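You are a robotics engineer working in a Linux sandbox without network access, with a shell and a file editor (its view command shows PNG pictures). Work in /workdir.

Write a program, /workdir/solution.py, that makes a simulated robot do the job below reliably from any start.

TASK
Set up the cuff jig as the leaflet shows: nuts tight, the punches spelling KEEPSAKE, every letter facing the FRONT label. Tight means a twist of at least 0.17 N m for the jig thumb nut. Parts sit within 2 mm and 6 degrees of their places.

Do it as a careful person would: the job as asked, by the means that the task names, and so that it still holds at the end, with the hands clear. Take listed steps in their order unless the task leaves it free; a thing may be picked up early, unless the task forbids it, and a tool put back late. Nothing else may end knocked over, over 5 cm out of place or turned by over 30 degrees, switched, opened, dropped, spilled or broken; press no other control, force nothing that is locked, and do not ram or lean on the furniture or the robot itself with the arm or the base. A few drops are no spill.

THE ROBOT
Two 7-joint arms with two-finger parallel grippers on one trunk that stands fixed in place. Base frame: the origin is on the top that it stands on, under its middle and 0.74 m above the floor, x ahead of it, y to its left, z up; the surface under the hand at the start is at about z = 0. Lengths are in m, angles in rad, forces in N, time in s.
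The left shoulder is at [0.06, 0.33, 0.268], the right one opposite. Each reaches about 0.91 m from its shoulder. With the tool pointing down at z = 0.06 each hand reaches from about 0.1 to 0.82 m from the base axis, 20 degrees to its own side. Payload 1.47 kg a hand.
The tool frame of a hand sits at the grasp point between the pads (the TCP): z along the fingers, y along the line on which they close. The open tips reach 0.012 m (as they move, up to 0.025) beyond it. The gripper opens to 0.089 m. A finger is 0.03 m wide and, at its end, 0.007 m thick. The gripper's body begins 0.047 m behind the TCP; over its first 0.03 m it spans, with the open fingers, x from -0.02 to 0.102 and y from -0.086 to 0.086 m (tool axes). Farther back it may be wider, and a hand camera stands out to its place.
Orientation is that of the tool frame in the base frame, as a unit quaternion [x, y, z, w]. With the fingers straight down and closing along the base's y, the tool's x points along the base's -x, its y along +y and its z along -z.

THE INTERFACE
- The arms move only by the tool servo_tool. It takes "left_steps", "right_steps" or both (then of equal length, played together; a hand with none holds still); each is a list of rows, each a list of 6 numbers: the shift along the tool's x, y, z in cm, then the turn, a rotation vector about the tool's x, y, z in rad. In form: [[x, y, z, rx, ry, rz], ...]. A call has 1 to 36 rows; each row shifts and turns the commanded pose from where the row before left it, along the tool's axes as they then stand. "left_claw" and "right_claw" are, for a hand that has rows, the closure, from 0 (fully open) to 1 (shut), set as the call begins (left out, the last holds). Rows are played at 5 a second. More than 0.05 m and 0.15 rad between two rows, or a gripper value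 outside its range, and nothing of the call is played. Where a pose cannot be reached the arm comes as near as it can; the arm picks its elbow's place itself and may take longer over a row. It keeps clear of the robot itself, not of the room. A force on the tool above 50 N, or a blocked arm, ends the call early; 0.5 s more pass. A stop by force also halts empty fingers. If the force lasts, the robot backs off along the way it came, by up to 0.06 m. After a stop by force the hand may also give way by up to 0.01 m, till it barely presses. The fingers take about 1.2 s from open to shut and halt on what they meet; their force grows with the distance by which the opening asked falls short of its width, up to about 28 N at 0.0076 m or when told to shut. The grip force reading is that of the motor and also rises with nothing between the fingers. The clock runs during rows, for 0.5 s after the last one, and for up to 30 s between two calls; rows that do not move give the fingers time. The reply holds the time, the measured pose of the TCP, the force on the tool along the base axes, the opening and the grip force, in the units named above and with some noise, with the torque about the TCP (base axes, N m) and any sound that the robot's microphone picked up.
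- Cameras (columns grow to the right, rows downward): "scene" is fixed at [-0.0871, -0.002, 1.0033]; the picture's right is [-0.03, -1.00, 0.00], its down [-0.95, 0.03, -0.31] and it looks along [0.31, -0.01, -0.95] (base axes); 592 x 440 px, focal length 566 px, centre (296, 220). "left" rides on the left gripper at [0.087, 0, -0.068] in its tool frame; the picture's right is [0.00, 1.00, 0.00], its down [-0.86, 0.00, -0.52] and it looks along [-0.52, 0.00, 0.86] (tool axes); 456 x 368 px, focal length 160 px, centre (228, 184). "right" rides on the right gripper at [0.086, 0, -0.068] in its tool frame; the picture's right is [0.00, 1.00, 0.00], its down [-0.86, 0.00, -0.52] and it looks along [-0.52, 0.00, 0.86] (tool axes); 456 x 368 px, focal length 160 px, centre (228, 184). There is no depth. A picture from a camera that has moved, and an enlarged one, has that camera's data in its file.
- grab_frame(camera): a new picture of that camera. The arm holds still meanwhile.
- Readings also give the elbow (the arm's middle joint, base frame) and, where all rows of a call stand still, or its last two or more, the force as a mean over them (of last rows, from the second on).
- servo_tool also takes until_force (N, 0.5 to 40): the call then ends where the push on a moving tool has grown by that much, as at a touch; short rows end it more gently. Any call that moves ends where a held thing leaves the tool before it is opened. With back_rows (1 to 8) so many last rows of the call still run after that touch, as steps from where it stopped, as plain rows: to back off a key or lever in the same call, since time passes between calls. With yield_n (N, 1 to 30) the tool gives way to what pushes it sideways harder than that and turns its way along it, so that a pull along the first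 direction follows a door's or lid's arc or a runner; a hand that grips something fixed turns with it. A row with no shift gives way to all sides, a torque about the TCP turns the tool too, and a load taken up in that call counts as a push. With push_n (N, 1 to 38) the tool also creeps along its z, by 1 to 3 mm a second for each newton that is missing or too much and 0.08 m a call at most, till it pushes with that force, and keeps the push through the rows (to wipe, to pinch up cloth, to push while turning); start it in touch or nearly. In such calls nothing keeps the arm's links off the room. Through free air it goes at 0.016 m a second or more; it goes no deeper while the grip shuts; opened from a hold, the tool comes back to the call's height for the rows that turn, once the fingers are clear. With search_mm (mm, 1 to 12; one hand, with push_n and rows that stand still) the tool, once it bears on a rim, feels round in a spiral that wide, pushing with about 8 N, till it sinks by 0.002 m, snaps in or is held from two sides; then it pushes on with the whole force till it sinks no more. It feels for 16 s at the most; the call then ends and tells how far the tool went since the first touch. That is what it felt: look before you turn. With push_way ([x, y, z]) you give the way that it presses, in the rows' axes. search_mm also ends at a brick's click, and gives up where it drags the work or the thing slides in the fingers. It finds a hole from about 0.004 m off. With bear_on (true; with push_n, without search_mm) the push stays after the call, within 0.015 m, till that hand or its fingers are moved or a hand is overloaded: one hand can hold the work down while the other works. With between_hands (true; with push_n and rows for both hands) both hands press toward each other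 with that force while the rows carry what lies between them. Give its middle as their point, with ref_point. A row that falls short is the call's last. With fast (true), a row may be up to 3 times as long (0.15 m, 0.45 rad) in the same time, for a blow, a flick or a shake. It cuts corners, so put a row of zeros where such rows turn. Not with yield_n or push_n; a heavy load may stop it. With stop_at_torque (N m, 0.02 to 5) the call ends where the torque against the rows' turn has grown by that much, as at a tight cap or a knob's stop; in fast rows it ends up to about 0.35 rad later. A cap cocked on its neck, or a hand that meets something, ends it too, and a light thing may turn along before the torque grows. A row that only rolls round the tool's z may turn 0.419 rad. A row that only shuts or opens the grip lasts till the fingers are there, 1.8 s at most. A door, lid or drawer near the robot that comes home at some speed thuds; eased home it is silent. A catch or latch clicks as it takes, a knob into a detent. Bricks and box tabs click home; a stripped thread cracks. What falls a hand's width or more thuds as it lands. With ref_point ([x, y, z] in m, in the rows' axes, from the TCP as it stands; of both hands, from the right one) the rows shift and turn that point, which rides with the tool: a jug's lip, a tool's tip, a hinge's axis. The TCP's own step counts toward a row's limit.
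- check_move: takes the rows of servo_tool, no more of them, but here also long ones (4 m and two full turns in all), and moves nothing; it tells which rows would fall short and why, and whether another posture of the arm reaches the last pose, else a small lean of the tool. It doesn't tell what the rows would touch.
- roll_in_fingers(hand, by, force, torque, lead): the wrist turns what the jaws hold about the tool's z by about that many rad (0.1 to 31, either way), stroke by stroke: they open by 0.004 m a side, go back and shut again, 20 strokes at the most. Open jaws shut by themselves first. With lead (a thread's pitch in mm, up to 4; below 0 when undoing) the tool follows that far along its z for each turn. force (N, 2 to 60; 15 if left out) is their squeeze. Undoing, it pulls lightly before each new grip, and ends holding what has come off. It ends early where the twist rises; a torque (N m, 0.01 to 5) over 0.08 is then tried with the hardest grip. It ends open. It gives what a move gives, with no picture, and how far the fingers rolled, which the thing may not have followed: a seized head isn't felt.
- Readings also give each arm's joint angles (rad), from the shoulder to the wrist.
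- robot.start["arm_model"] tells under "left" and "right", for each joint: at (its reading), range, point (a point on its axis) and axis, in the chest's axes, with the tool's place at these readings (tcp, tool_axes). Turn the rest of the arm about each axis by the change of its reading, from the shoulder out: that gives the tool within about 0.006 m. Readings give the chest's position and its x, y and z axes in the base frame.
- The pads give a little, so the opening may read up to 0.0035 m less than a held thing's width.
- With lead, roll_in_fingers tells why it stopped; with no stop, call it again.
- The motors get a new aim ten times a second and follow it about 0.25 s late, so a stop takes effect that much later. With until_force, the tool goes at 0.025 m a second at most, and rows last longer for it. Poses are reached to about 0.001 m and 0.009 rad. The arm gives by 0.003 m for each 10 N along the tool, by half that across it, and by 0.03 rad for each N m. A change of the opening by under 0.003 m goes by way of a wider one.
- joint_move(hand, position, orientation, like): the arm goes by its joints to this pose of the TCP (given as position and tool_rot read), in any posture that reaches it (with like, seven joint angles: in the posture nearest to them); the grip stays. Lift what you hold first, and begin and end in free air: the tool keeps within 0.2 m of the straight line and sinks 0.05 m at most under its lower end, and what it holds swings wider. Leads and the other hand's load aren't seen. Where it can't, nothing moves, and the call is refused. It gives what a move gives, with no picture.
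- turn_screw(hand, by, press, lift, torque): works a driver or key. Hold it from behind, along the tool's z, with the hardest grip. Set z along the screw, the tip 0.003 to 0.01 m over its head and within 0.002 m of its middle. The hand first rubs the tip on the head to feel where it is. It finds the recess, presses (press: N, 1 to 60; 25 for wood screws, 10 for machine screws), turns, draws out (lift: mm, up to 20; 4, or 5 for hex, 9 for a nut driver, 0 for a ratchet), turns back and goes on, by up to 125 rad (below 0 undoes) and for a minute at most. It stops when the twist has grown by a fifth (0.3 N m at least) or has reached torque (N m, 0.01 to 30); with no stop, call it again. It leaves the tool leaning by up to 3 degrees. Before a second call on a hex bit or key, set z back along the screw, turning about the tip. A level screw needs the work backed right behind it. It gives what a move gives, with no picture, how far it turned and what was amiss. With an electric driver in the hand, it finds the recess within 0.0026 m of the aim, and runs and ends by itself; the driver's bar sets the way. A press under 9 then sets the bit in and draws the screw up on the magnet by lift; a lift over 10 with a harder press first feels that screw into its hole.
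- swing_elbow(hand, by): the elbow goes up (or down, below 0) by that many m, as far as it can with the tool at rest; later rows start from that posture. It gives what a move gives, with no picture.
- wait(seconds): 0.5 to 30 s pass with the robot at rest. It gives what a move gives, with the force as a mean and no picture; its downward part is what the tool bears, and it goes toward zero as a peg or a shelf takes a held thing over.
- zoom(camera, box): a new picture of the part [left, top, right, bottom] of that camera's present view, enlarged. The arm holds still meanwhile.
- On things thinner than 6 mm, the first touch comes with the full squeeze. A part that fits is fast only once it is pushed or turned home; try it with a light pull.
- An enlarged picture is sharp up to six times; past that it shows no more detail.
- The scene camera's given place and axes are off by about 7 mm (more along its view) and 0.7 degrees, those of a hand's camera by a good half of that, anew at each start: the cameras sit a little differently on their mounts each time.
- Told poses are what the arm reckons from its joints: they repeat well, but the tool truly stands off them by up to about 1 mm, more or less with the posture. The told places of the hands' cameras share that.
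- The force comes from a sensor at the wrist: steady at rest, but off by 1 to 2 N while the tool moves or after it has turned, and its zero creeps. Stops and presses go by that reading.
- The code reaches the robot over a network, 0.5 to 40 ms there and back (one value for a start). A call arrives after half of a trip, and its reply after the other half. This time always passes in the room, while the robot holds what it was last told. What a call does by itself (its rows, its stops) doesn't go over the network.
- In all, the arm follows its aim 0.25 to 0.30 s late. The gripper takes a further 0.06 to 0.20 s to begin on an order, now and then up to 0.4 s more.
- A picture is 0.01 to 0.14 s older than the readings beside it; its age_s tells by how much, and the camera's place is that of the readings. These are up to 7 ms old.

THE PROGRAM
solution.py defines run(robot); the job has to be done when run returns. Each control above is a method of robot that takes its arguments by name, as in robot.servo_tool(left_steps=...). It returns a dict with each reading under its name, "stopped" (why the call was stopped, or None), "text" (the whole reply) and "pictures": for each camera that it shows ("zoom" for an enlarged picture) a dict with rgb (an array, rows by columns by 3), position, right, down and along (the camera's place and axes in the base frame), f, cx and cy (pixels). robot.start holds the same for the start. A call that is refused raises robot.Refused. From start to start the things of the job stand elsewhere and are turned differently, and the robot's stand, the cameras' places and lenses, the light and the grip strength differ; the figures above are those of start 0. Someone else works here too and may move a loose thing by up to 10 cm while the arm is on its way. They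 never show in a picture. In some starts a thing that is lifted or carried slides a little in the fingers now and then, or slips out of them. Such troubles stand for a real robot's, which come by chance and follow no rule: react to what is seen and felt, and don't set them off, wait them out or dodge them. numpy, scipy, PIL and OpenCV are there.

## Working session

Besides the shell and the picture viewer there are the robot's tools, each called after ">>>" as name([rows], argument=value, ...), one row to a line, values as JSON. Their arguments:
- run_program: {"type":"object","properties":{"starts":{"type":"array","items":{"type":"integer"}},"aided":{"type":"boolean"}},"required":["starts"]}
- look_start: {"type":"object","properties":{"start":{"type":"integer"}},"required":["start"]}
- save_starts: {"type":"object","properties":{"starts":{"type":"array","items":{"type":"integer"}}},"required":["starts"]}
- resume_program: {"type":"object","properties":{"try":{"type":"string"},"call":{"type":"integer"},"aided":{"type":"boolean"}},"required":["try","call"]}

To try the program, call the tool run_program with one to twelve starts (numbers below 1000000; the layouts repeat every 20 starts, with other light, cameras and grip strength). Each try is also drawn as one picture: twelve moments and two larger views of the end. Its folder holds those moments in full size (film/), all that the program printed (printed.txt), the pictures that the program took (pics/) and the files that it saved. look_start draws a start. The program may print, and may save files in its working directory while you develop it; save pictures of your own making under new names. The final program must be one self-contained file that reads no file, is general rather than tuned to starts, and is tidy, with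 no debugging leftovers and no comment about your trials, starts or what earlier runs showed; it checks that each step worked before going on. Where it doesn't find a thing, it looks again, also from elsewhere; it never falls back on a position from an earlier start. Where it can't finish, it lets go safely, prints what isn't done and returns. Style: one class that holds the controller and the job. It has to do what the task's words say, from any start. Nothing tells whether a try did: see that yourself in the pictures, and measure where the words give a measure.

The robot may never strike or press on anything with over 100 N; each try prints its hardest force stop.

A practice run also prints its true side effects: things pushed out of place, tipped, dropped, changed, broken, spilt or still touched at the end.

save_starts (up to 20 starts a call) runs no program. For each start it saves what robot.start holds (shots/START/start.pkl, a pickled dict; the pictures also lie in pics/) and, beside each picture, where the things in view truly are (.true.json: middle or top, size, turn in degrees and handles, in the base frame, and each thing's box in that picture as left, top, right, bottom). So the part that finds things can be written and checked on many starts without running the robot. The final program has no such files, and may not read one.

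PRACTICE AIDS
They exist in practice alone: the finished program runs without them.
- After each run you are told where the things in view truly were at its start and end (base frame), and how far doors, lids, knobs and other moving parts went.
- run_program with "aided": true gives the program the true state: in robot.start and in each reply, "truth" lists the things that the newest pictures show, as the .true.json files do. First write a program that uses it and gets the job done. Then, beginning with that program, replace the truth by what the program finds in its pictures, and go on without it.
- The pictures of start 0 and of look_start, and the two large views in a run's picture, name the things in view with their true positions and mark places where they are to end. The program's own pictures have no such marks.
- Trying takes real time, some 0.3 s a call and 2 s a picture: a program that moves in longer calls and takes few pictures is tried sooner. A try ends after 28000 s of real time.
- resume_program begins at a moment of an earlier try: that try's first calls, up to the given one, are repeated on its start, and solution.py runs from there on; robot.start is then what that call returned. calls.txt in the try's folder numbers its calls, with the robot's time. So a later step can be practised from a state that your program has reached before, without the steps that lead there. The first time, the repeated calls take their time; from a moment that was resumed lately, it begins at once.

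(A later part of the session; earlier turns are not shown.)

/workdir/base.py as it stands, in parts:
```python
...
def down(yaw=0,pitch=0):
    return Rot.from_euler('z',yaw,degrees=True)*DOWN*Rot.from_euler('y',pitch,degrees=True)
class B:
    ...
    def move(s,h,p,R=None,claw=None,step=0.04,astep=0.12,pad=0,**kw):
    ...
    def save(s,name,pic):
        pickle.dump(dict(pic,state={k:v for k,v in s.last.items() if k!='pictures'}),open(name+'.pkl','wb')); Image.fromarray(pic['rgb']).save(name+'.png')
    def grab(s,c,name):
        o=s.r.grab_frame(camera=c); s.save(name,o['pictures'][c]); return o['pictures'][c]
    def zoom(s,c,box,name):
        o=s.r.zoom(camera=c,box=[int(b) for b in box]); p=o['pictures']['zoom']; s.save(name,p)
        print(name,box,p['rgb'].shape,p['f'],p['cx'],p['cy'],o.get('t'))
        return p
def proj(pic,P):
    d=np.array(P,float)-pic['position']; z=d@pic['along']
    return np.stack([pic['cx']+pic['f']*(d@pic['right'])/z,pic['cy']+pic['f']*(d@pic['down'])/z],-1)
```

```bash
cd /workdir && ls runs/002_start0 runs/002_start0/*/; head -40 runs/002_start0/printed.txt | cut -c1-400; cat runs/002_start0/calls.txt | cut -c1-300
```

```text
runs/002_start0:
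calls.txt
film
film.png
jig.pkl
jig.png
leaf.pkl
leaf.png
leaf00.pkl
leaf00.png
leaf01.pkl
leaf01.png
leaf02.pkl
leaf02.png
leaf03.pkl
leaf03.png
leaf10.pkl
leaf10.png
leaf11.pkl
leaf11.png
leaf12.pkl
leaf12.png
leaf13.pkl
leaf13.png
leafall.pkl
leafall.png
pics
printed.txt
rack.pkl
rack.png
sleaf.pkl
sleaf.png
solution.py

runs/002_start0/film/:
00_0s.png
01_0s.png
02_0s.png
03_5s.png
04_5s.png
05_5s.png
06_5s.png
07_5s.png
08_5s.png
09_9s.png
10_9s.png
11_9s.png

runs/002_start0/pics/:
000_left.json
000_left.png
000_right.json
000_right.png
000_scene.json
000_scene.png
003_right.json
003_right.png
004_zoom.json
004_zoom.png
005_zoom.json
005_zoom.png
006_zoom.json
006_zoom.png
007_zoom.json
007_zoom.png
008_zoom.json
008_zoom.png
009_zoom.json
009_zoom.png
010_zoom.json
010_zoom.png
012_zoom.json
012_zoom.png
013_zoom.json
013_zoom.png
015_zoom.json
015_zoom.png
016_zoom.json
016_zoom.png
017_zoom.json
017_zoom.png
move left t 2.1 p [0.3821 0.2632 0.3338] err [0. 0. 0.] [0. 0. 0.] F [-0.3, -0.3, -0.1] T [0.04, -0.03, 0.0] w 0.0888 0.1 stop stopped in row 3 (left hand): the arm was blocked (forearm on something outside); the commanded pose is now the measured one pics []
move right t 3.9 p [ 0.3596 -0.0695  0.1696] err [-0.4  0.5 -0.4] [-0.002  0.003 -0.001] F [-1.0, 0.6, -0.7] T [-0.06, -0.19, -0.06] w 0.0888 0.1 stop None pics []
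t: 3.9
left_position: [0.3822, 0.2634, 0.3339]
left_tool_rot: [0.0, 1.0, 0.001, 0.0]
left_force: [-0.3, -0.1, 0.0]
left_torque: [0.01, -0.04, 0.0]
left_gripper_width: 0.0888
left_gripper_force: 0.1
left_joint angles: [0.318, -0.51, -0.086, 2.211, -0.044, 1.438, -2.894]
left_elbow: [-0.0309, 0.3651, 0.549]
right_position: [0.3596, -0.0695, 0.1696]
right_tool_rot: [0.0, 0.954, -0.001, 0.299]
right_force: [-1.0, 0.6, -0.7]
right_torque: [-0.06, -0.19, -0.06]
right_gripper_width: 0.0888
right_gripper_force: 0.1
right_joint angles: [0.574, -0.372, 0.274, 2.724, -0.805, 0.492, -1.621]
right_elbow: [0.0021, -0.3501, 0.5591]
right joints allow a turn about the tool's z of: [6.109, -1.571]
chest position: [0.0001, 0.0, 0.2681]
chest axes: [[1.0, 0.0, 0.0], [0.0, 1.0, 0.0], [0.0, 0.0, 1.0]]
hardest press of base, trunk or arm so far: 58 N
stops so far: 1
dict_keys(['stopped', 'text', 't', 'left_position', 'left_tool_rot', 'left_force', 'left_torque', 'left_gripper_width', 'left_gripper_force', 'left_joint angles', 'left_elbow', 'right_position', 'right_tool_rot', 'right_force', 'right_torque', 'right_gripper_width', 'right_gripper_force', 'right_joint angles', 'right_elbow', "right joints allow a turn about the tool's z of", 'chest position', 'che
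[228.82161947 227.14092001]
leafall [np.float64(78.82161947066282), np.float64(107.14092001066231), np.float64(378.8216194706628), np.float64(347.1409200106623)] (368, 456, 3) 242.5 228.0 118.6 None
leaf00 [np.float64(266.5306817218777), np.float64(197.27936117180025), np.float64(370.5306817218777), np.float64(293.27936117180025)] (368, 456, 3) 611.7 -117.0 -49.8 None
leaf10 [np.float64(269.9443749015403), np.float64(128.9903544153862), np.float64(373.9443749015403), np.float64(224.9903544153862)] (368, 456, 3) 611.7 -128.5 214.7 None
leaf01 [np.float64(206.67550566729955), np.float64(197.1470909914149), np.float64(310.67550566729955), np.float64(293.14709099141487)] (368, 456, 3) 611.7 113.0 -49.8 None
leaf11 [np.float64(207.8737147090855), np.float64(128.930085400114), np.float64(311.8737147090855), np.float64(224.930085400114)] (368, 456, 3) 611.7 109.2 214.7 None
leaf02 [np.float64(146.9501710779762), np.float64(197.0151077394986), np.float64(250.9501710779762), np.float64(293.0151077394986)] (368, 456, 3) 611.7 343.0 -49.8 None
leaf12 [np.float64(145.94267155256068), np.float64(128.86995194939425), np.float64(249.94267155256068), np.float64(224.86995194939425)] (368, 456, 3) 611.7 346.8 214.7 None
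leaf03 [np.float64(87.3542559217264), np.float64(196.8834104834291), np.float64(191.3542559217264), np.float64(292.8834104834291)] (368, 456, 3) 611.7 569.2 -46.0 None
leaf13 [np.float64(84.15077489520141), np.float64(128.80995360634788), np.float64(188.1507748952014), np.float64(224.80995360634788)] (368, 456, 3) 611.7 580.7 214.7 None
move right t 8.5 p [ 0.3003 -0.4491  0.3492] err [ 0.3  0.9 -0.8] [ 0.002 -0.004  0.004] F [-0.1, -0.2, -0.2] T [0.02, -0.02, -0.01] w 0.0888 0.1 stop None pics []
rack [195, 180, 295, 255] (440, 592, 3) 3320.2 595.2 234.7 None
jig [295, 200, 425, 270] (440, 592, 3) 2577.2 4.6 151.7 None
sleaf [200, 0, 450, 130] (440, 592, 3) 1340.1 227.3 521.0 None
1 2.1 s servo_tool
2 3.9 s servo_tool
3 3.9 s grab_frame
4 4.1 s zoom
5 4.2 s zoom
6 4.4 s zoom
7 4.6 s zoom
8 4.8 s zoom
9 4.9 s zoom
10 5.1 s zoom
11 5.3 s zoom
12 5.4 s zoom
13 8.5 s servo_tool
14 8.5 s zoom
15 8.8 s zoom
16 9.1 s zoom
```

View /workdir/runs/002_start0/film.png

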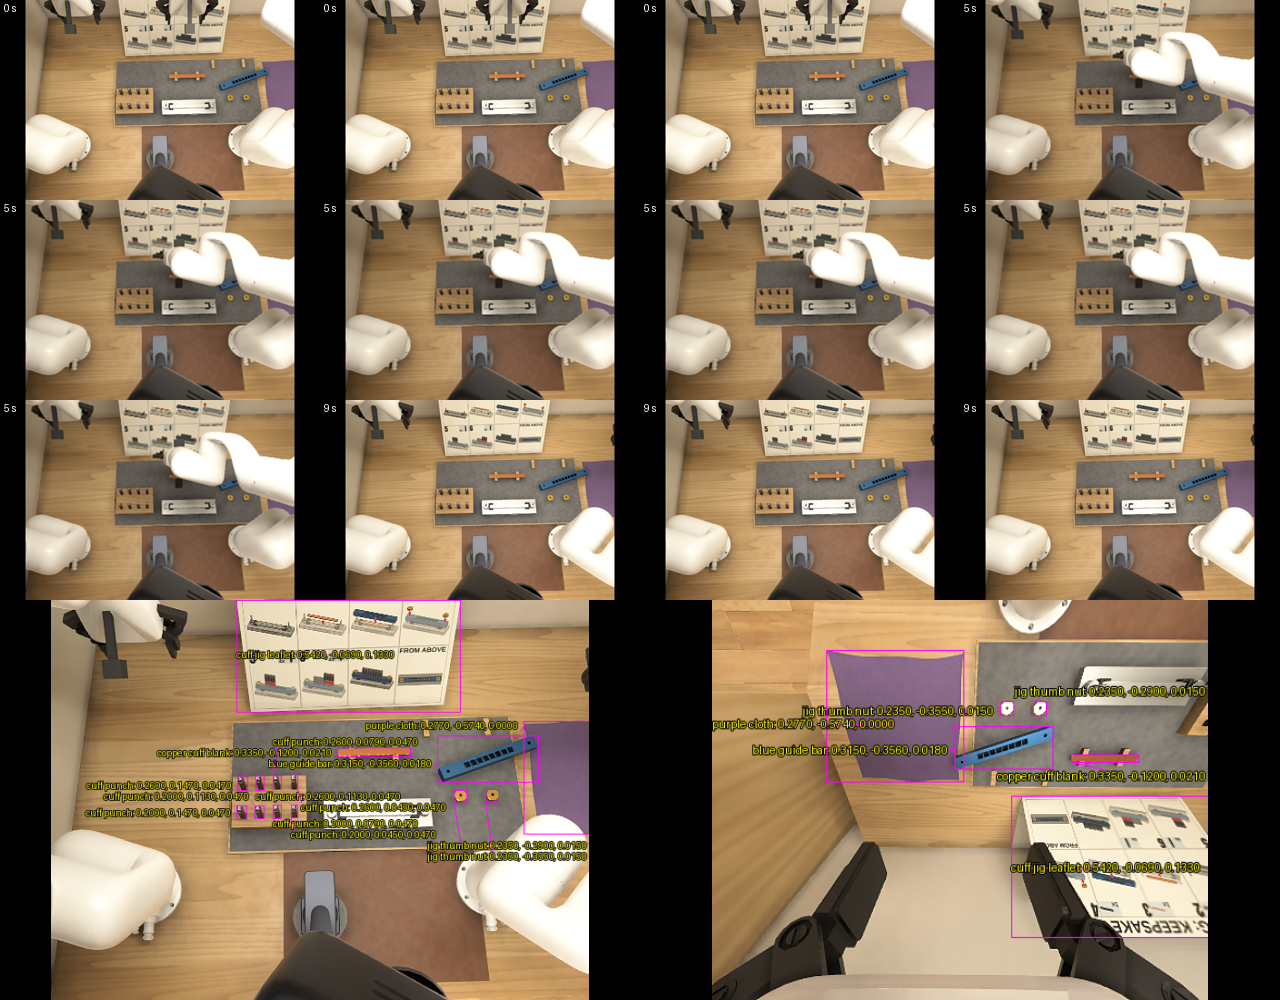

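```bash
cd /workdir && cat > mont.py <<'EOF'
import sys,numpy as np
from PIL import Image, ImageDraw
def mont(out,files,cols=3,rot=0,scale=1):
    ims=[Image.open(f).convert('RGB').rotate(rot) for f in files]
    w=max(i.width for i in ims);h=max(i.height for i in ims)
    M=Image.new('RGB',(w*cols,h*((len(ims)+cols-1)//cols)))
    for k,(i,f) in enumerate(zip(ims,files)):
        ImageDraw.Draw(i).text((2,2),f.split('/')[-1][:-4],fill=(255,0,255))
        M.paste(i,(w*(k%cols),h*(k//cols)))
    if scale!=1:M=M.resize((int(M.width*scale),int(M.height*scale)),Image.LANCZOS)
    M.save(out)
if __name__=='__main__':
    mont(sys.argv[1],sys.argv[5:],int(sys.argv[2]),int(sys.argv[3]),float(sys.argv[4]))
EOF
python3 mont.py v/a.png 4 180 1 runs/002_start0/leaf[01]?.png; python3 mont.py v/b.png 3 0 1 runs/002_start0/{rack,jig,sleaf}.png
```

```text
(no output)
```

View /workdir/v/a.png

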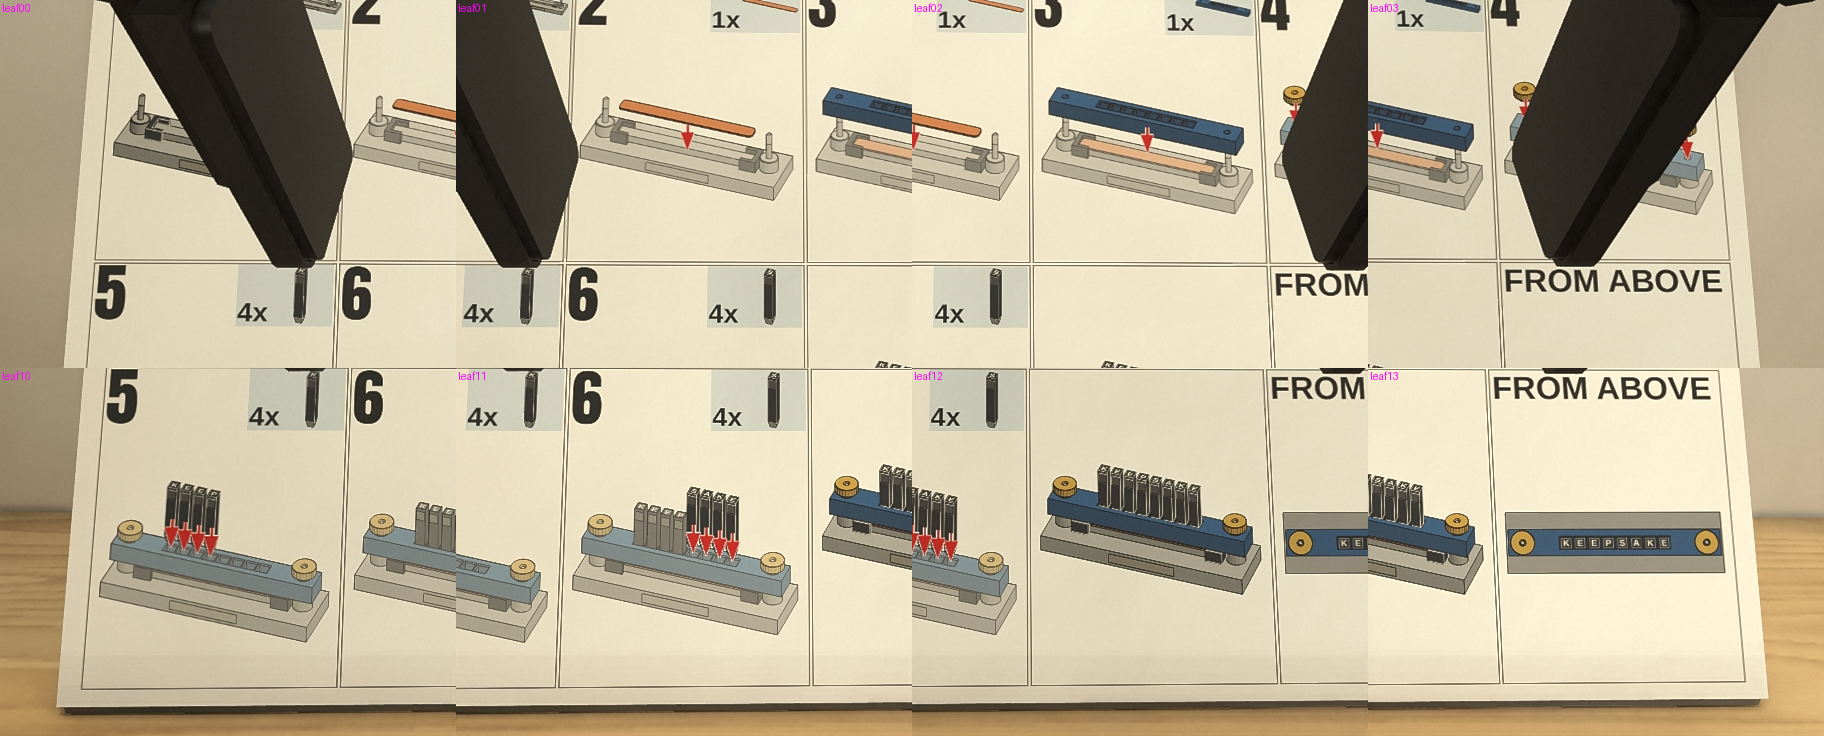

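View /workdir/v/b.png

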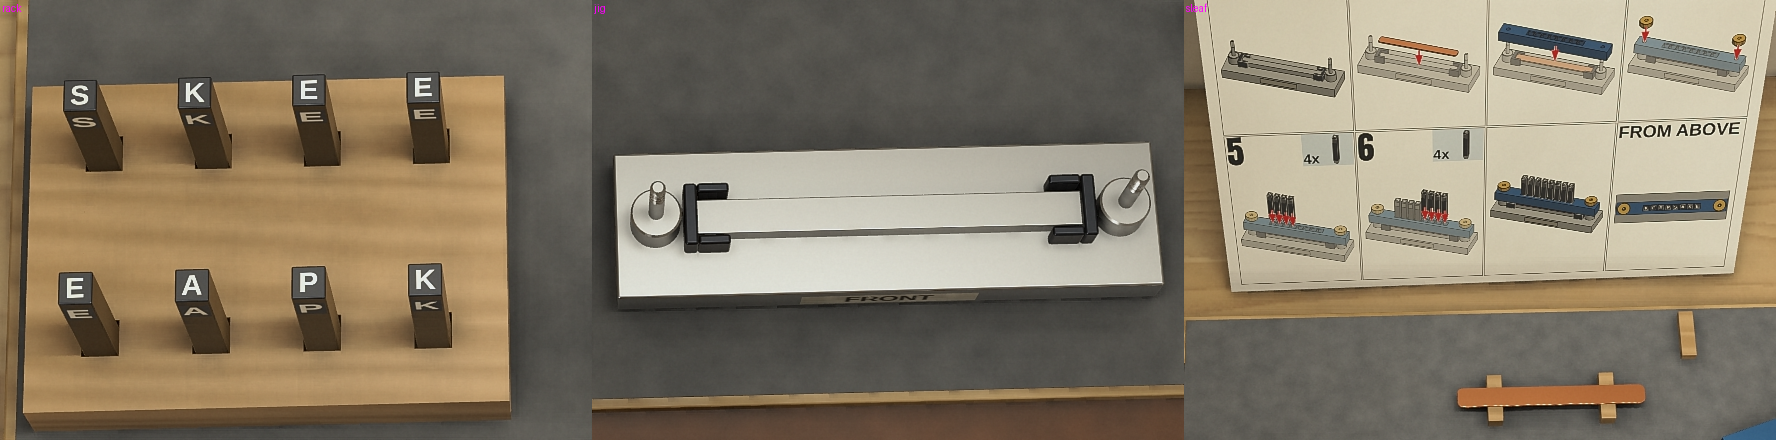

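```bash
cd /workdir && cat base.py > solution.py; cat >> solution.py <<'EOF'
CAM=np.array([0.0865,0,-0.0675]); AL=np.array([-0.517,0,0.856])
def view(b,name,T,dist,yaw,pitch,zooms=()):
    R=down(yaw,pitch); T=np.array(T)
    p=T-R.apply(AL)*dist-R.apply(CAM)
    b.move('right',p,R,pad=2)
    print(b.last['right_joint angles'],b.last['right_elbow'])
    pic=b.grab('right',name)
    for k,(P,z) in enumerate(zooms):
        c=proj(pic,P);w=228/z;h=184/z
        c=np.clip(c,[w,h],[456-w,368-h])
        b.zoom('right',[c[0]-w,c[1]-h,c[0]+w,c[1]+h],f'{name}_z{k}')
def run(robot):
    b=B(robot)
    print(robot.start['truth'])
    b.move('left',[0.46,0.22,0.5])
    print(b.last['left_joint angles'],b.last['left_elbow'])
    b.move('right',[0.3,-0.12,0.3],down(-90,0))
    J=np.array([0.2,-0.12,0.04]);e=np.array([0,0.085,0]);K=np.array([0.23,0.096,0.06]);BAR=np.array([0.438,-0.333,0.02])
    view(b,'jig_a',J,0.25,-90,15,[(J+e,3.5),(J-e,5)])
    view(b,'jig_b',J,0.25,-180,15,[(J+e,4),(J-e,4)])
    view(b,'jig_c',J,0.25,-270,15,[(J+e,5),(J-e,3.5)])
    view(b,'rack_c',K,0.25,-270,15,[(K,3)])
    view(b,'rack_b',K,0.25,-180,15,[(K,3)])
    view(b,'rack_a',K,0.25,-90,15,[(K,3)])
    N=np.array([0.232,-0.266,0.015])
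    view(b,'nut_a',N,0.2,-90,-15,[(N,6)])
    view(b,'bar_a',BAR,0.22,-90,20,[(BAR,3),(BAR+e,6),(BAR,6)])
    b.move('right',[0.3,-0.25,0.3],down(-90,0))
    for i,c in enumerate([0,0.5,0.85,1]):
        b.move('right',[0.3,-0.25,0.3],claw=c,pad=3)
        b.grab('right',f'fing{i}')
    b.zoom('right',[228-57,230-46,228+57,230+46],'fingz')
EOF
```

```text
(no output)
```

>>> run_program(starts=[3], aided=true)

```text
start 3: the program ran to its end; ended at 43 s after 41 calls; force stops 0; side effects: none; picture: runs/003_start3/film.png
truly, at the start (base frame, m): copper cuff blank middle [0.335, -0.12, 0.021], turned -90.0 degrees; blue guide bar middle [0.438, -0.333, 0.01], turned -89.0 degrees; cuff punch middle [0.26, 0.113, 0.047], turned -90.0 degrees; cuff punch middle [0.2, 0.147, 0.047], turned -90.0 degrees; cuff punch middle [0.26, 0.045, 0.047], turned -90.0 degrees; cuff punch middle [0.2, 0.079, 0.047], turned -90.0 degrees; cuff punch middle [0.26, 0.147, 0.047], turned -90.0 degrees; cuff punch middle [0.2, 0.113, 0.047], turned -90.0 degrees; cuff punch middle [0.2, 0.045, 0.047], turned -90.0 degrees; cuff punch middle [0.26, 0.079, 0.047], turned -90.0 degrees; jig thumb nut middle [0.232, -0.266, 0.015], turned -105.0 degrees; jig thumb nut middle [0.218, -0.345, 0.015], turned 103.0 degrees; cuff jig leaflet middle [0.546, -0.119, 0.133], turned -89.0 degrees; grey work board middle [0.275, -0.12, 0.015], turned -90.0 degrees; cuff jig middle [0.2, -0.12, 0.042], turned -90.0 degrees
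truly, at the end (base frame, m): copper cuff blank middle [0.335, -0.12, 0.021], turned -90.0 degrees; blue guide bar middle [0.438, -0.333, 0.01], turned -89.0 degrees; cuff punch middle [0.26, 0.113, 0.047], turned -90.0 degrees; cuff punch middle [0.2, 0.147, 0.047], turned -90.0 degrees; cuff punch middle [0.26, 0.045, 0.047], turned -90.0 degrees; cuff punch middle [0.2, 0.079, 0.047], turned -90.0 degrees; cuff punch middle [0.26, 0.147, 0.047], turned -90.0 degrees; cuff punch middle [0.2, 0.113, 0.047], turned -90.0 degrees; cuff punch middle [0.2, 0.045, 0.047], turned -90.0 degrees; cuff punch middle [0.26, 0.079, 0.047], turned -90.0 degrees; jig thumb nut middle [0.232, -0.266, 0.015], turned -105.0 degrees; jig thumb nut middle [0.218, -0.345, 0.015], turned 103.0 degrees; cuff jig middle [0.2, -0.12, 0.042], turned -90.0 degrees; grey work board middle [0.275, -0.12, 0.015], turned -90.0 degrees; cuff jig leaflet middle [0.546, -0.119, 0.133], turned -89.0 degrees; purple cloth middle [0.277, -0.574, 0.0], its own corners [[0.149, -0.443, 0.001], [0.144, -0.692, 0.001], [0.397, -0.699, 0.001], [0.401, -0.45, 0.002]], 100% lying open
092627943207)] (368, 456, 3) 477.4 228.0 188.5 None
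move right t 26.6 p [0.2297 0.0989 0.2121] err [-0.3 -0.5 -0.5] [ 0.002 -0.002 -0.003] F [1.7, 0.6, -2.4] T [0.01, 0.23, 0.06] w 0.0888 0.0 stop None pics []
[0.328, -0.239, 0.799, 2.335, 0.403, 0.77, -0.698] [0.016, -0.3049, 0.5609]
rack_a_z0 [np.float64(151.52446854930233), np.float64(122.91961587065524), np.float64(303.52446854930236), np.float64(245.58628253732192)] (368, 456, 3) 477.4 231.0 185.5 None
move right t 29.6 p [ 0.232  -0.2232  0.1103] err [ 0.  -0.4 -0.5] [-0.002  0.003 -0.   ] F [1.6, 1.0, -2.4] T [-0.24, 0.22, -0.07] w 0.0888 0.1 stop None pics []
[0.271, -0.757, 0.546, 2.958, 0.185, 1.04, -1.023] [-0.1099, -0.349, 0.512]
nut_a_z0 [np.float64(189.91498085213973), np.float64(153.863612351317), np.float64(265.9149808521397), np.float64(215.1969456846503)] (368, 456, 3) 947.1 233.9 184.0 None
move right t 32.3 p [ 0.4376 -0.3494  0.1424] err [-0.4 -0.7 -0.5] [ 0.003 -0.     0.001] F [1.5, 0.4, -2.2] T [0.06, 0.21, 0.07] w 0.0888 0.0 stop None pics []
[0.005, -0.127, -0.223, 2.452, 0.398, 0.929, -2.049] [0.074, -0.342, 0.5651]
bar_a_z0 [np.float64(151.88569785963034), np.float64(122.87034513365546), np.float64(303.88569785963034), np.float64(245.53701180032215)] (368, 456, 3) 477.4 231.0 185.5 None
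bar_a_z1 [np.float64(190.010161190166), np.float64(88.00792909344247), np.float64(266.010161190166), np.float64(149.3412624267758)] (368, 456, 3) 957.4 228.0 577.0 None
bar_a_z2 [np.float64(189.88569785963034), np.float64(153.53701180032215), np.float64(265.88569785963034), np.float64(214.87034513365546)] (368, 456, 3) 957.4 234.0 187.0 None
move right t 34.7 p [ 0.2998 -0.2507  0.2991] err [-0.2 -0.7 -0.9] [-0.001 -0.001  0.003] F [1.6, 1.0, -2.1] T [-0.13, 0.23, -0.01] w 0.0888 0.1 stop None pics []
move right t 36.1 p [ 0.2996 -0.2507  0.2995] err [-0.4 -0.7 -0.5] [-0.     0.003  0.003] F [1.7, 0.7, -2.5] T [-0.09, 0.24, -0.01] w 0.0888 0.1 stop None pics []
move right t 38.4 p [ 0.2996 -0.2507  0.2994] err [-0.4 -0.7 -0.6] [-0.     0.003  0.003] F [1.5, 0.8, -2.4] T [-0.11, 0.23, -0.01] w 0.0449 0.0 stop None pics []
move right t 40.5 p [ 0.2996 -0.2507  0.2994] err [-0.4 -0.7 -0.6] [-0.     0.003  0.003] F [1.6, 0.8, -2.4] T [-0.11, 0.24, 0.0] w 0.0137 0.1 stop None pics []
move right t 42.5 p [ 0.2996 -0.2507  0.2993] err [-0.4 -0.7 -0.7] [-0.     0.003  0.003] F [1.5, 0.8, -2.4] T [-0.11, 0.22, 0.0] w 0.0 17.1 stop None pics []
fingz [171, 184, 285, 276] (368, 456, 3) 638.3 228.0 0.0 None
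```

```bash
cd /workdir && grep -v '_z[0-9]' runs/003_start3/printed.txt | cut -c1-250 | head -20; R=runs/003_start3; python3 mont.py v/a.png 3 0 1 $R/jig_a{,_z0,_z1}.png $R/jig_b{,_z0,_z1}.png $R/jig_c{,_z0,_z1}.png;  python3 mont.py v/b.png 4 0 1 $R/rack*.png $R/nut*.png $R/bar*.png $R/fing{1,2,3,z}.png
```

```text
[{'name': 'copper cuff blank', 'centre': [0.335, -0.12, 0.021], 'size': [0.15, 0.016, 0.002], 'yaw': -90.0, 'tilt': 0, 'foot_top_z': [0.02, 0.022]}, {'name': 'blue guide bar', 'centre': [0.438, -0.333, 0.01], 'size': [0.212, 0.026, 0.02], 'yaw': -89.
move left t 2.0 p [0.4595 0.2196 0.4998] err [-0.5 -0.4 -0.2] [ 0.    -0.002  0.   ] F [-0.1, 0.3, 0.2] T [-0.06, -0.01, -0.02] w 0.0888 0.0 stop None pics []
[0.487, -0.049, -0.206, 1.292, -0.01, 1.897, -2.864] [0.098, 0.322, 0.563]
move right t 5.4 p [ 0.3  -0.12  0.3 ] err [0. 0. 0.] [ 0.004  0.004 -0.001] F [1.2, 0.8, -2.6] T [-0.12, 0.18, 0.0] w 0.0888 0.0 stop None pics []
move right t 7.2 p [ 0.1997 -0.1171  0.1917] err [-0.3 -0.5 -0.9] [-0.002 -0.004 -0.001] F [1.5, 0.5, -2.5] T [0.03, 0.22, 0.06] w 0.0888 0.0 stop None pics []
[0.766, -0.997, 0.094, 2.941, 0.297, 1.018, -0.88] [-0.1001, -0.4771, 0.4709]
move right t 11.4 p [ 0.203  -0.1197  0.1923] err [-0.4  0.3 -0.3] [-0.002 -0.003 -0.002] F [2.0, 0.6, -3.4] T [-0.08, 0.14, -0.03] w 0.0888 0.1 stop None pics []
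[0.387, -1.157, 0.724, 2.861, 0.508, 1.155, 0.625] [-0.1869, -0.3933, 0.4219]
move right t 15.7 p [ 0.1998 -0.1226  0.1922] err [-0.2  0.8 -0.4] [ 0.001 -0.002  0.006] F [1.0, 0.3, -2.3] T [-0.13, 0.14, -0.04] w 0.0888 0.1 stop None pics []
[-0.187, -1.169, 1.009, 2.564, 0.644, 1.585, 1.866] [-0.1861, -0.2379, 0.408]
move right t 18.4 p [0.2297 0.0927 0.2119] err [-0.3  0.1 -0.7] [ 0.001 -0.002  0.006] F [1.3, 0.5, -2.0] T [-0.15, 0.17, -0.06] w 0.0888 0.0 stop None pics []
[-0.723, -0.867, 1.541, 1.813, 0.667, 1.593, 2.22] [-0.072, -0.1441, 0.4589]
move right t 22.4 p [0.2328 0.0955 0.2118] err [-0.6 -0.5 -0.8] [-0.001  0.007 -0.004] F [2.0, 0.6, -3.2] T [-0.07, 0.16, -0.03] w 0.0888 0.1 stop None pics []
[-0.248, -0.562, 1.384, 2.187, 0.386, 0.988, 0.937] [-0.071, -0.2439, 0.521]
move right t 26.6 p [0.2297 0.0989 0.2121] err [-0.3 -0.5 -0.5] [ 0.002 -0.002 -0.003] F [1.7, 0.6, -2.4] T [0.01, 0.23, 0.06] w 0.0888 0.0 stop None pics []
[0.328, -0.239, 0.799, 2.335, 0.403, 0.77, -0.698] [0.016, -0.3049, 0.5609]
move right t 29.6 p [ 0.232  -0.2232  0.1103] err [ 0.  -0.4 -0.5] [-0.002  0.003 -0.   ] F [1.6, 1.0, -2.4] T [-0.24, 0.22, -0.07] w 0.0888 0.1 stop None pics []
[0.271, -0.757, 0.546, 2.958, 0.185, 1.04, -1.023] [-0.1099, -0.349, 0.512]
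move right t 32.3 p [ 0.4376 -0.3494  0.1424] err [-0.4 -0.7 -0.5] [ 0.003 -0.     0.001] F [1.5, 0.4, -2.2] T [0.06, 0.21, 0.07] w 0.0888 0.0 stop None pics []
[0.005, -0.127, -0.223, 2.452, 0.398, 0.929, -2.049] [0.074, -0.342, 0.5651]
```

View /workdir/v/a.png

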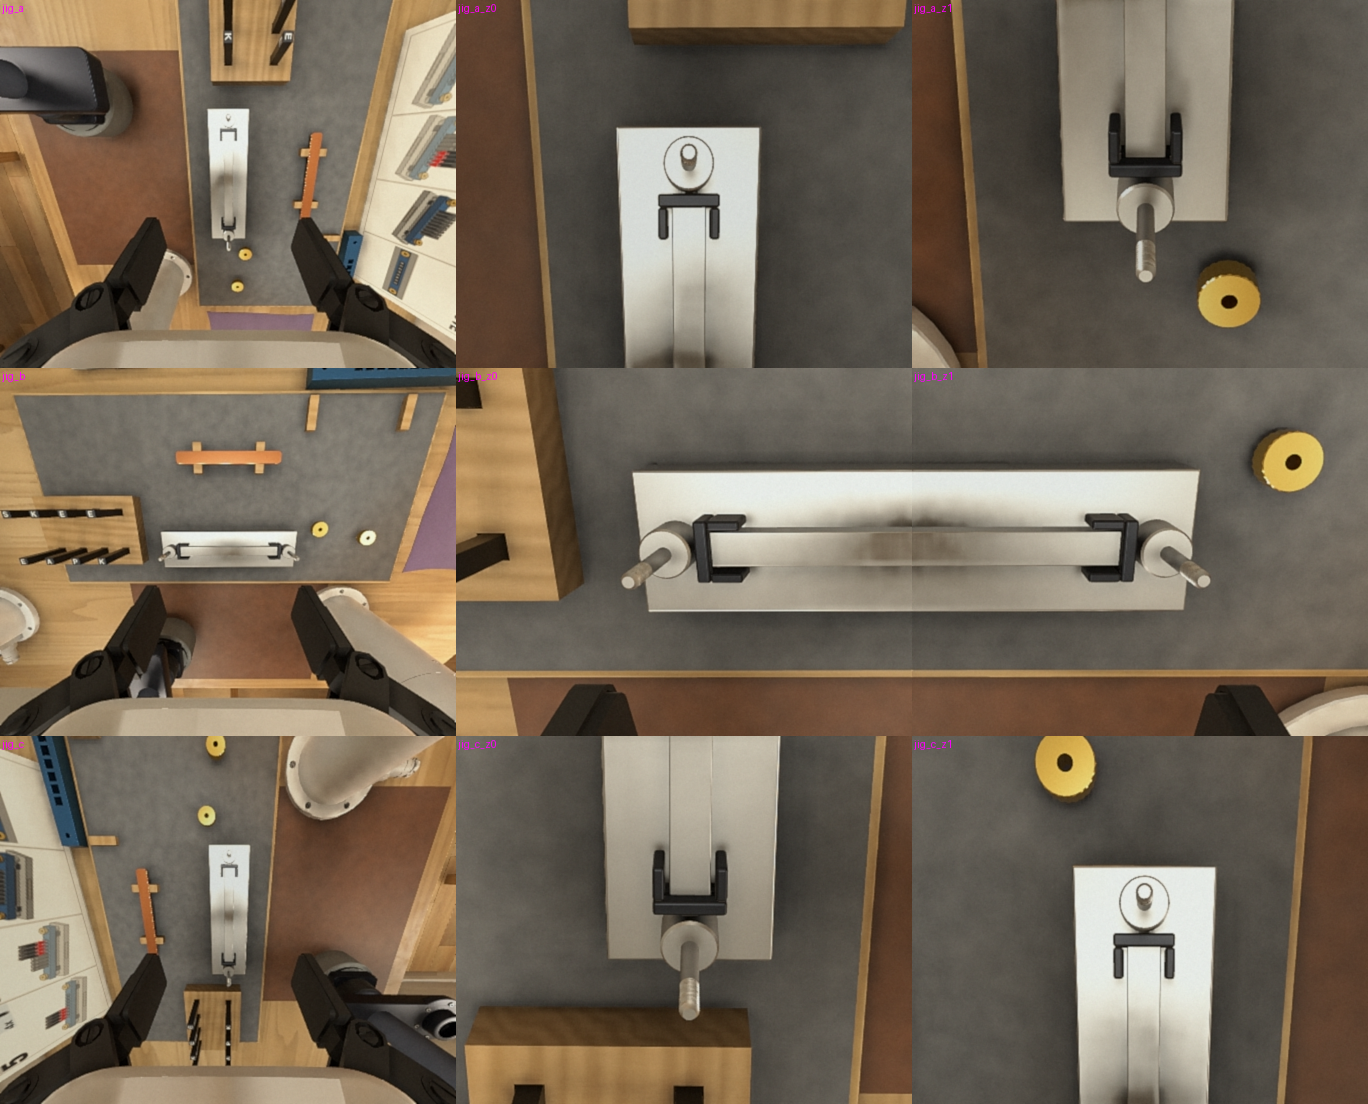

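View /workdir/v/b.png

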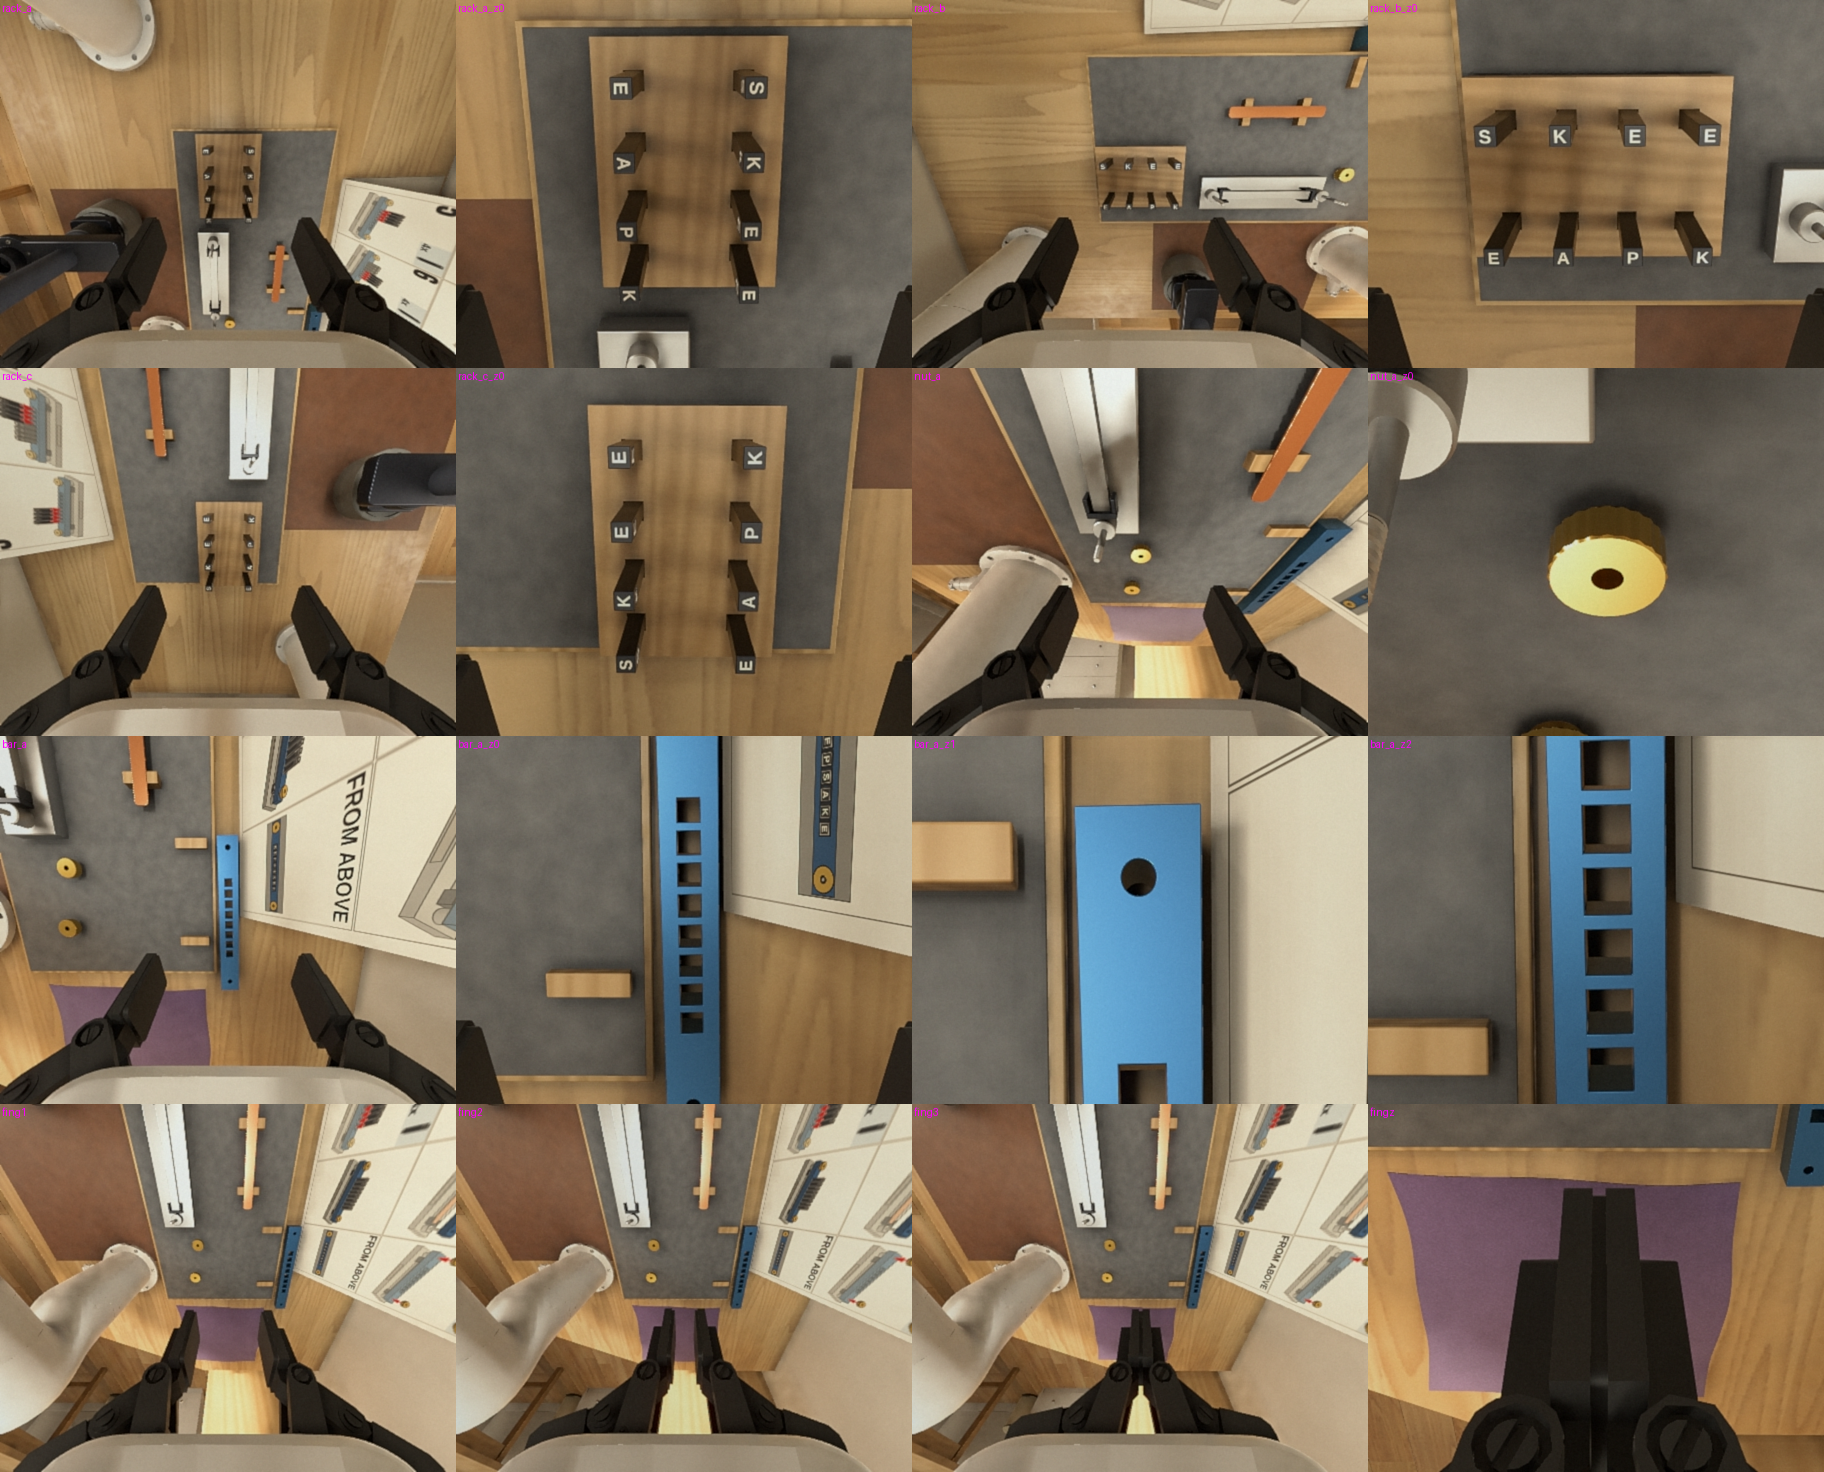

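```bash
cd /workdir && cat base.py > solution.py; cat >> solution.py <<'EOF'
CAM=np.array([0.0865,0,-0.0675]); AL=np.array([-0.517,0,0.856])
def view(b,name,T,dist,yaw,pitch,zooms=()):
    R=down(yaw,pitch); T=np.array(T)
    p=T-R.apply(AL)*dist-R.apply(CAM)
    b.move('right',p,R,pad=2)
    snap(b,name,zooms)
def snap(b,name,zooms):
    pic=b.grab('right',name)
    for k,(P,z) in enumerate(zooms):
        c=proj(pic,P);w=228/z;h=184/z
        c=np.clip(c,[w,h],[456-w,368-h])
        b.zoom('right',[c[0]-w,c[1]-h,c[0]+w,c[1]+h],f'{name}_z{k}')
def run(robot):
    b=B(robot)
    b.move('left',[0.46,0.22,0.5])
    b.move('right',[0.3,-0.12,0.3],down(-90,0))
    J=np.array([0.2,-0.07,0.04]);e=np.array([0,0.085,0]);BAR=np.array([0.39,-0.25,0.036]);BL=np.array([.335,-.07,.021])
    view(b,'bar_a',BAR,0.2,-90,20,[(BAR,2),(BAR+e,6),(BAR,6)])
    view(b,'blank_a',BL,0.2,-90,20,[(BL,2.5),(BL+e*.8,6)])
    view(b,'jig_a',J,0.2,-90,0,[(J+e,3.5),(J-e,5)])
    view(b,'jig_b',J,0.2,-180,-15,[(J+e,4),(J-e,4)])
    view(b,'jig_d',J,0.2,-180,30,[(J+e,4),(J-e,4)])
    view(b,'jig_c',J,0.2,-270,0,[(J+e,5),(J-e,3.5)])
    b.move('right',[0.2,0.095-0.008,0.16],down(-270,0),claw=0.7)
    b.move('right',[0.2,0.095-0.008,0.082],pad=2)
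    snap(b,'p0',[([0.2,0.095,0.05],4)])
    b.move('right',[0.2,0.095-0.008,0.082],claw=1,pad=2)
    b.move('right',[0.2,0.095-0.008,0.16],step=0.01,pad=2)
    b.move('right',[0.2,-0.07,0.13],step=0.02,pad=2)
    snap(b,'p1',[([0.2,-0.062,0.09],4),([0.2,-0.062,0.06],6)])
    b.move('right',[0.2,-0.07,0.13],down(-270,-30),step=0.02,pad=2)
    pic=b.grab('scene','s');c=proj(pic,[0.2,-0.05,0.1])
    b.zoom('scene',[c[0]-49,c[1]-37,c[0]+49,c[1]+37],'sz')
    print([t for t in b.last['truth'] if t['centre'][2]>0.06])
EOF
sed -i "s/^        print(name,box,p.*$//" solution.py base.py
```

```text
(no output)
```

>>> run_program(starts=[1], aided=true)

```text
start 1: the program ran to its end; ended at 37 s after 40 calls; force stops 0; side effects: cuff punch is still touched; picture: runs/004_start1/film.png
truly, at the start (base frame, m): copper cuff blank middle [0.335, -0.07, 0.021], turned -90.0 degrees; blue guide bar middle [0.39, -0.25, 0.026], turned -90.0 degrees; cuff punch middle [0.26, 0.163, 0.047], turned -90.0 degrees; cuff punch middle [0.2, 0.197, 0.047], turned -90.0 degrees; cuff punch middle [0.26, 0.095, 0.047], turned -90.0 degrees; cuff punch middle [0.2, 0.129, 0.047], turned -90.0 degrees; cuff punch middle [0.26, 0.197, 0.047], turned -90.0 degrees; cuff punch middle [0.2, 0.163, 0.047], turned -90.0 degrees; cuff punch middle [0.2, 0.095, 0.047], turned -90.0 degrees; cuff punch middle [0.26, 0.129, 0.047], turned -90.0 degrees; jig thumb nut middle [0.235, -0.24, 0.015], turned -90.0 degrees; jig thumb nut middle [0.235, -0.305, 0.015], turned -90.0 degrees; cuff jig leaflet middle [0.539, -0.059, 0.133], turned -89.0 degrees; grey work board middle [0.275, -0.07, 0.015], turned -90.0 degrees; cuff jig middle [0.2, -0.07, 0.042], turned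 -90.0 degrees
truly, at the end (base frame, m): copper cuff blank middle [0.335, -0.07, 0.021], turned -90.0 degrees; blue guide bar middle [0.39, -0.25, 0.026], turned -90.0 degrees; cuff punch middle [0.26, 0.163, 0.047], turned -90.0 degrees; cuff punch middle [0.2, 0.197, 0.047], turned -90.0 degrees; cuff punch middle [0.26, 0.095, 0.047], turned -90.0 degrees; cuff punch middle [0.2, 0.129, 0.047], turned -90.0 degrees; cuff punch middle [0.26, 0.197, 0.047], turned -90.0 degrees; cuff punch middle [0.2, 0.163, 0.047], turned -90.0 degrees; cuff punch middle [0.2, -0.045, 0.103], turned -90.0 degrees; cuff punch middle [0.26, 0.129, 0.047], turned -90.0 degrees; cuff jig middle [0.2, -0.07, 0.042], turned -90.0 degrees; grey work board middle [0.275, -0.07, 0.015], turned -90.0 degrees; cuff jig leaflet middle [0.539, -0.059, 0.133], turned -89.0 degrees
] err [-0.2 -0.2  0.6] [ 0.     0.    -0.002] F [-0.1, 0.1, -0.2] T [-0.01, -0.02, 0.0] w 0.0887 0.0 stop None pics []
move right t 5.2 p [ 0.2995 -0.1198  0.2994] err [-0.5  0.2 -0.6] [ 0.003 -0.006  0.003] F [-0.1, -0.2, 0.0] T [-0.03, 0.02, -0.1] w 0.0887 0.1 stop None pics []
move right t 7.3 p [ 0.3897 -0.2696  0.1387] err [-0.3 -0.  -0.5] [ 0.001 -0.    -0.   ] F [0.2, -0.3, 0.5] T [-0.04, 0.02, -0.08] w 0.0887 0.0 stop None pics []
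move right t 9.9 p [ 0.335  -0.0887  0.1239] err [ 0.   0.9 -0.3] [ 0.001 -0.    -0.   ] F [0.4, -0.3, 0.1] T [-0.02, 0.07, -0.06] w 0.0887 0.1 stop None pics []
move right t 12.2 p [ 0.1998 -0.0534  0.1435] err [-0.2 -0.3 -0.2] [ 0.     0.    -0.003] F [-0.1, -0.2, 0.3] T [-0.02, 0.01, -0.09] w 0.0887 0.0 stop None pics []
move right t 16.4 p [ 0.2429 -0.07    0.1357] err [-0.3  0.  -0.1] [ 0.004  0.001 -0.001] F [-0.1, -0.8, 0.1] T [0.03, 0.04, -0.17] w 0.0887 0.0 stop None pics []
move right t 19.2 p [ 0.163  -0.0694  0.1378] err [ 0.2  0.6 -0.5] [ 0.001 -0.002 -0.004] F [0.7, -0.7, 0.5] T [0.02, 0.13, -0.1] w 0.0887 0.0 stop None pics []
move right t 23.4 p [ 0.1995 -0.0867  0.1437] err [-0.5  0.2 -0. ] [ 0.001  0.001 -0.   ] F [-0.1, -0.3, 0.5] T [-0.01, 0.01, -0.09] w 0.0887 0.0 stop None pics []
move right t 25.8 p [0.1996 0.0879 0.16  ] err [-0.4  0.9  0. ] [-0.006 -0.    -0.003] F [-0.2, -0.8, 0.2] T [0.06, 0.02, -0.1] w 0.0269 0.2 stop None pics []
move right t 27.1 p [0.2002 0.0875 0.083 ] err [0.2 0.5 1. ] [-0.003 -0.    -0.003] F [0.3, -0.6, 0.1] T [0.03, 0.1, -0.1] w 0.0269 0.1 stop None pics []
move right t 29.1 p [0.2001 0.0875 0.0828] err [0.1 0.5 0.8] [-0.001 -0.001 -0.003] F [0.1, -0.8, 0.4] T [0.04, 0.03, -0.1] w 0.0099 27.7 stop None pics []
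move right t 31.7 p [0.2001 0.0872 0.1611] err [0.1 0.2 1.1] [-0.003 -0.    -0.003] F [-0.1, -0.2, -0.1] T [-0.03, 0.03, -0.09] w 0.0099 28.1 stop None pics []
move right t 34.2 p [ 0.1991 -0.0693  0.1304] err [-0.9  0.7  0.4] [-0.003 -0.    -0.003] F [0.0, -0.4, -0.4] T [0.0, 0.03, -0.09] w 0.0099 28.2 stop None pics []
move right t 37.1 p [ 0.2001 -0.0693  0.1299] err [ 0.1  0.7 -0.1] [-0.    -0.003 -0.001] F [0.0, -0.5, 0.3] T [-0.06, 0.04, -0.04] w 0.0099 28.1 stop None pics []
[{'name': 'cuff punch', 'centre': [0.2, -0.045, 0.103], 'size': [0.01, 0.01, 0.07], 'yaw': -90.0, 'tilt': 30, 'foot_top_z': [0.07, 0.136]}, {'name': 'cuff jig leaflet', 'centre': [0.539, -0.059, 0.133], 'size': [0.42, 0.193, 0.265], 'yaw': -89.0, 'tilt': 0, 'foot_top_z': [0.0, 0.265]}]
```

```bash
cd /workdir && R=runs/004_start1; python3 mont.py v/a.png 4 0 1 $R/bar_a_z{1,2}.png $R/blank_a_z{0,1}.png $R/jig_b_z{0,1}.png $R/jig_d_z0.png $R/jig_a_z1.png $R/p0_z0.png $R/p1{,_z0,_z1}.png
```

```text
(no output)
```

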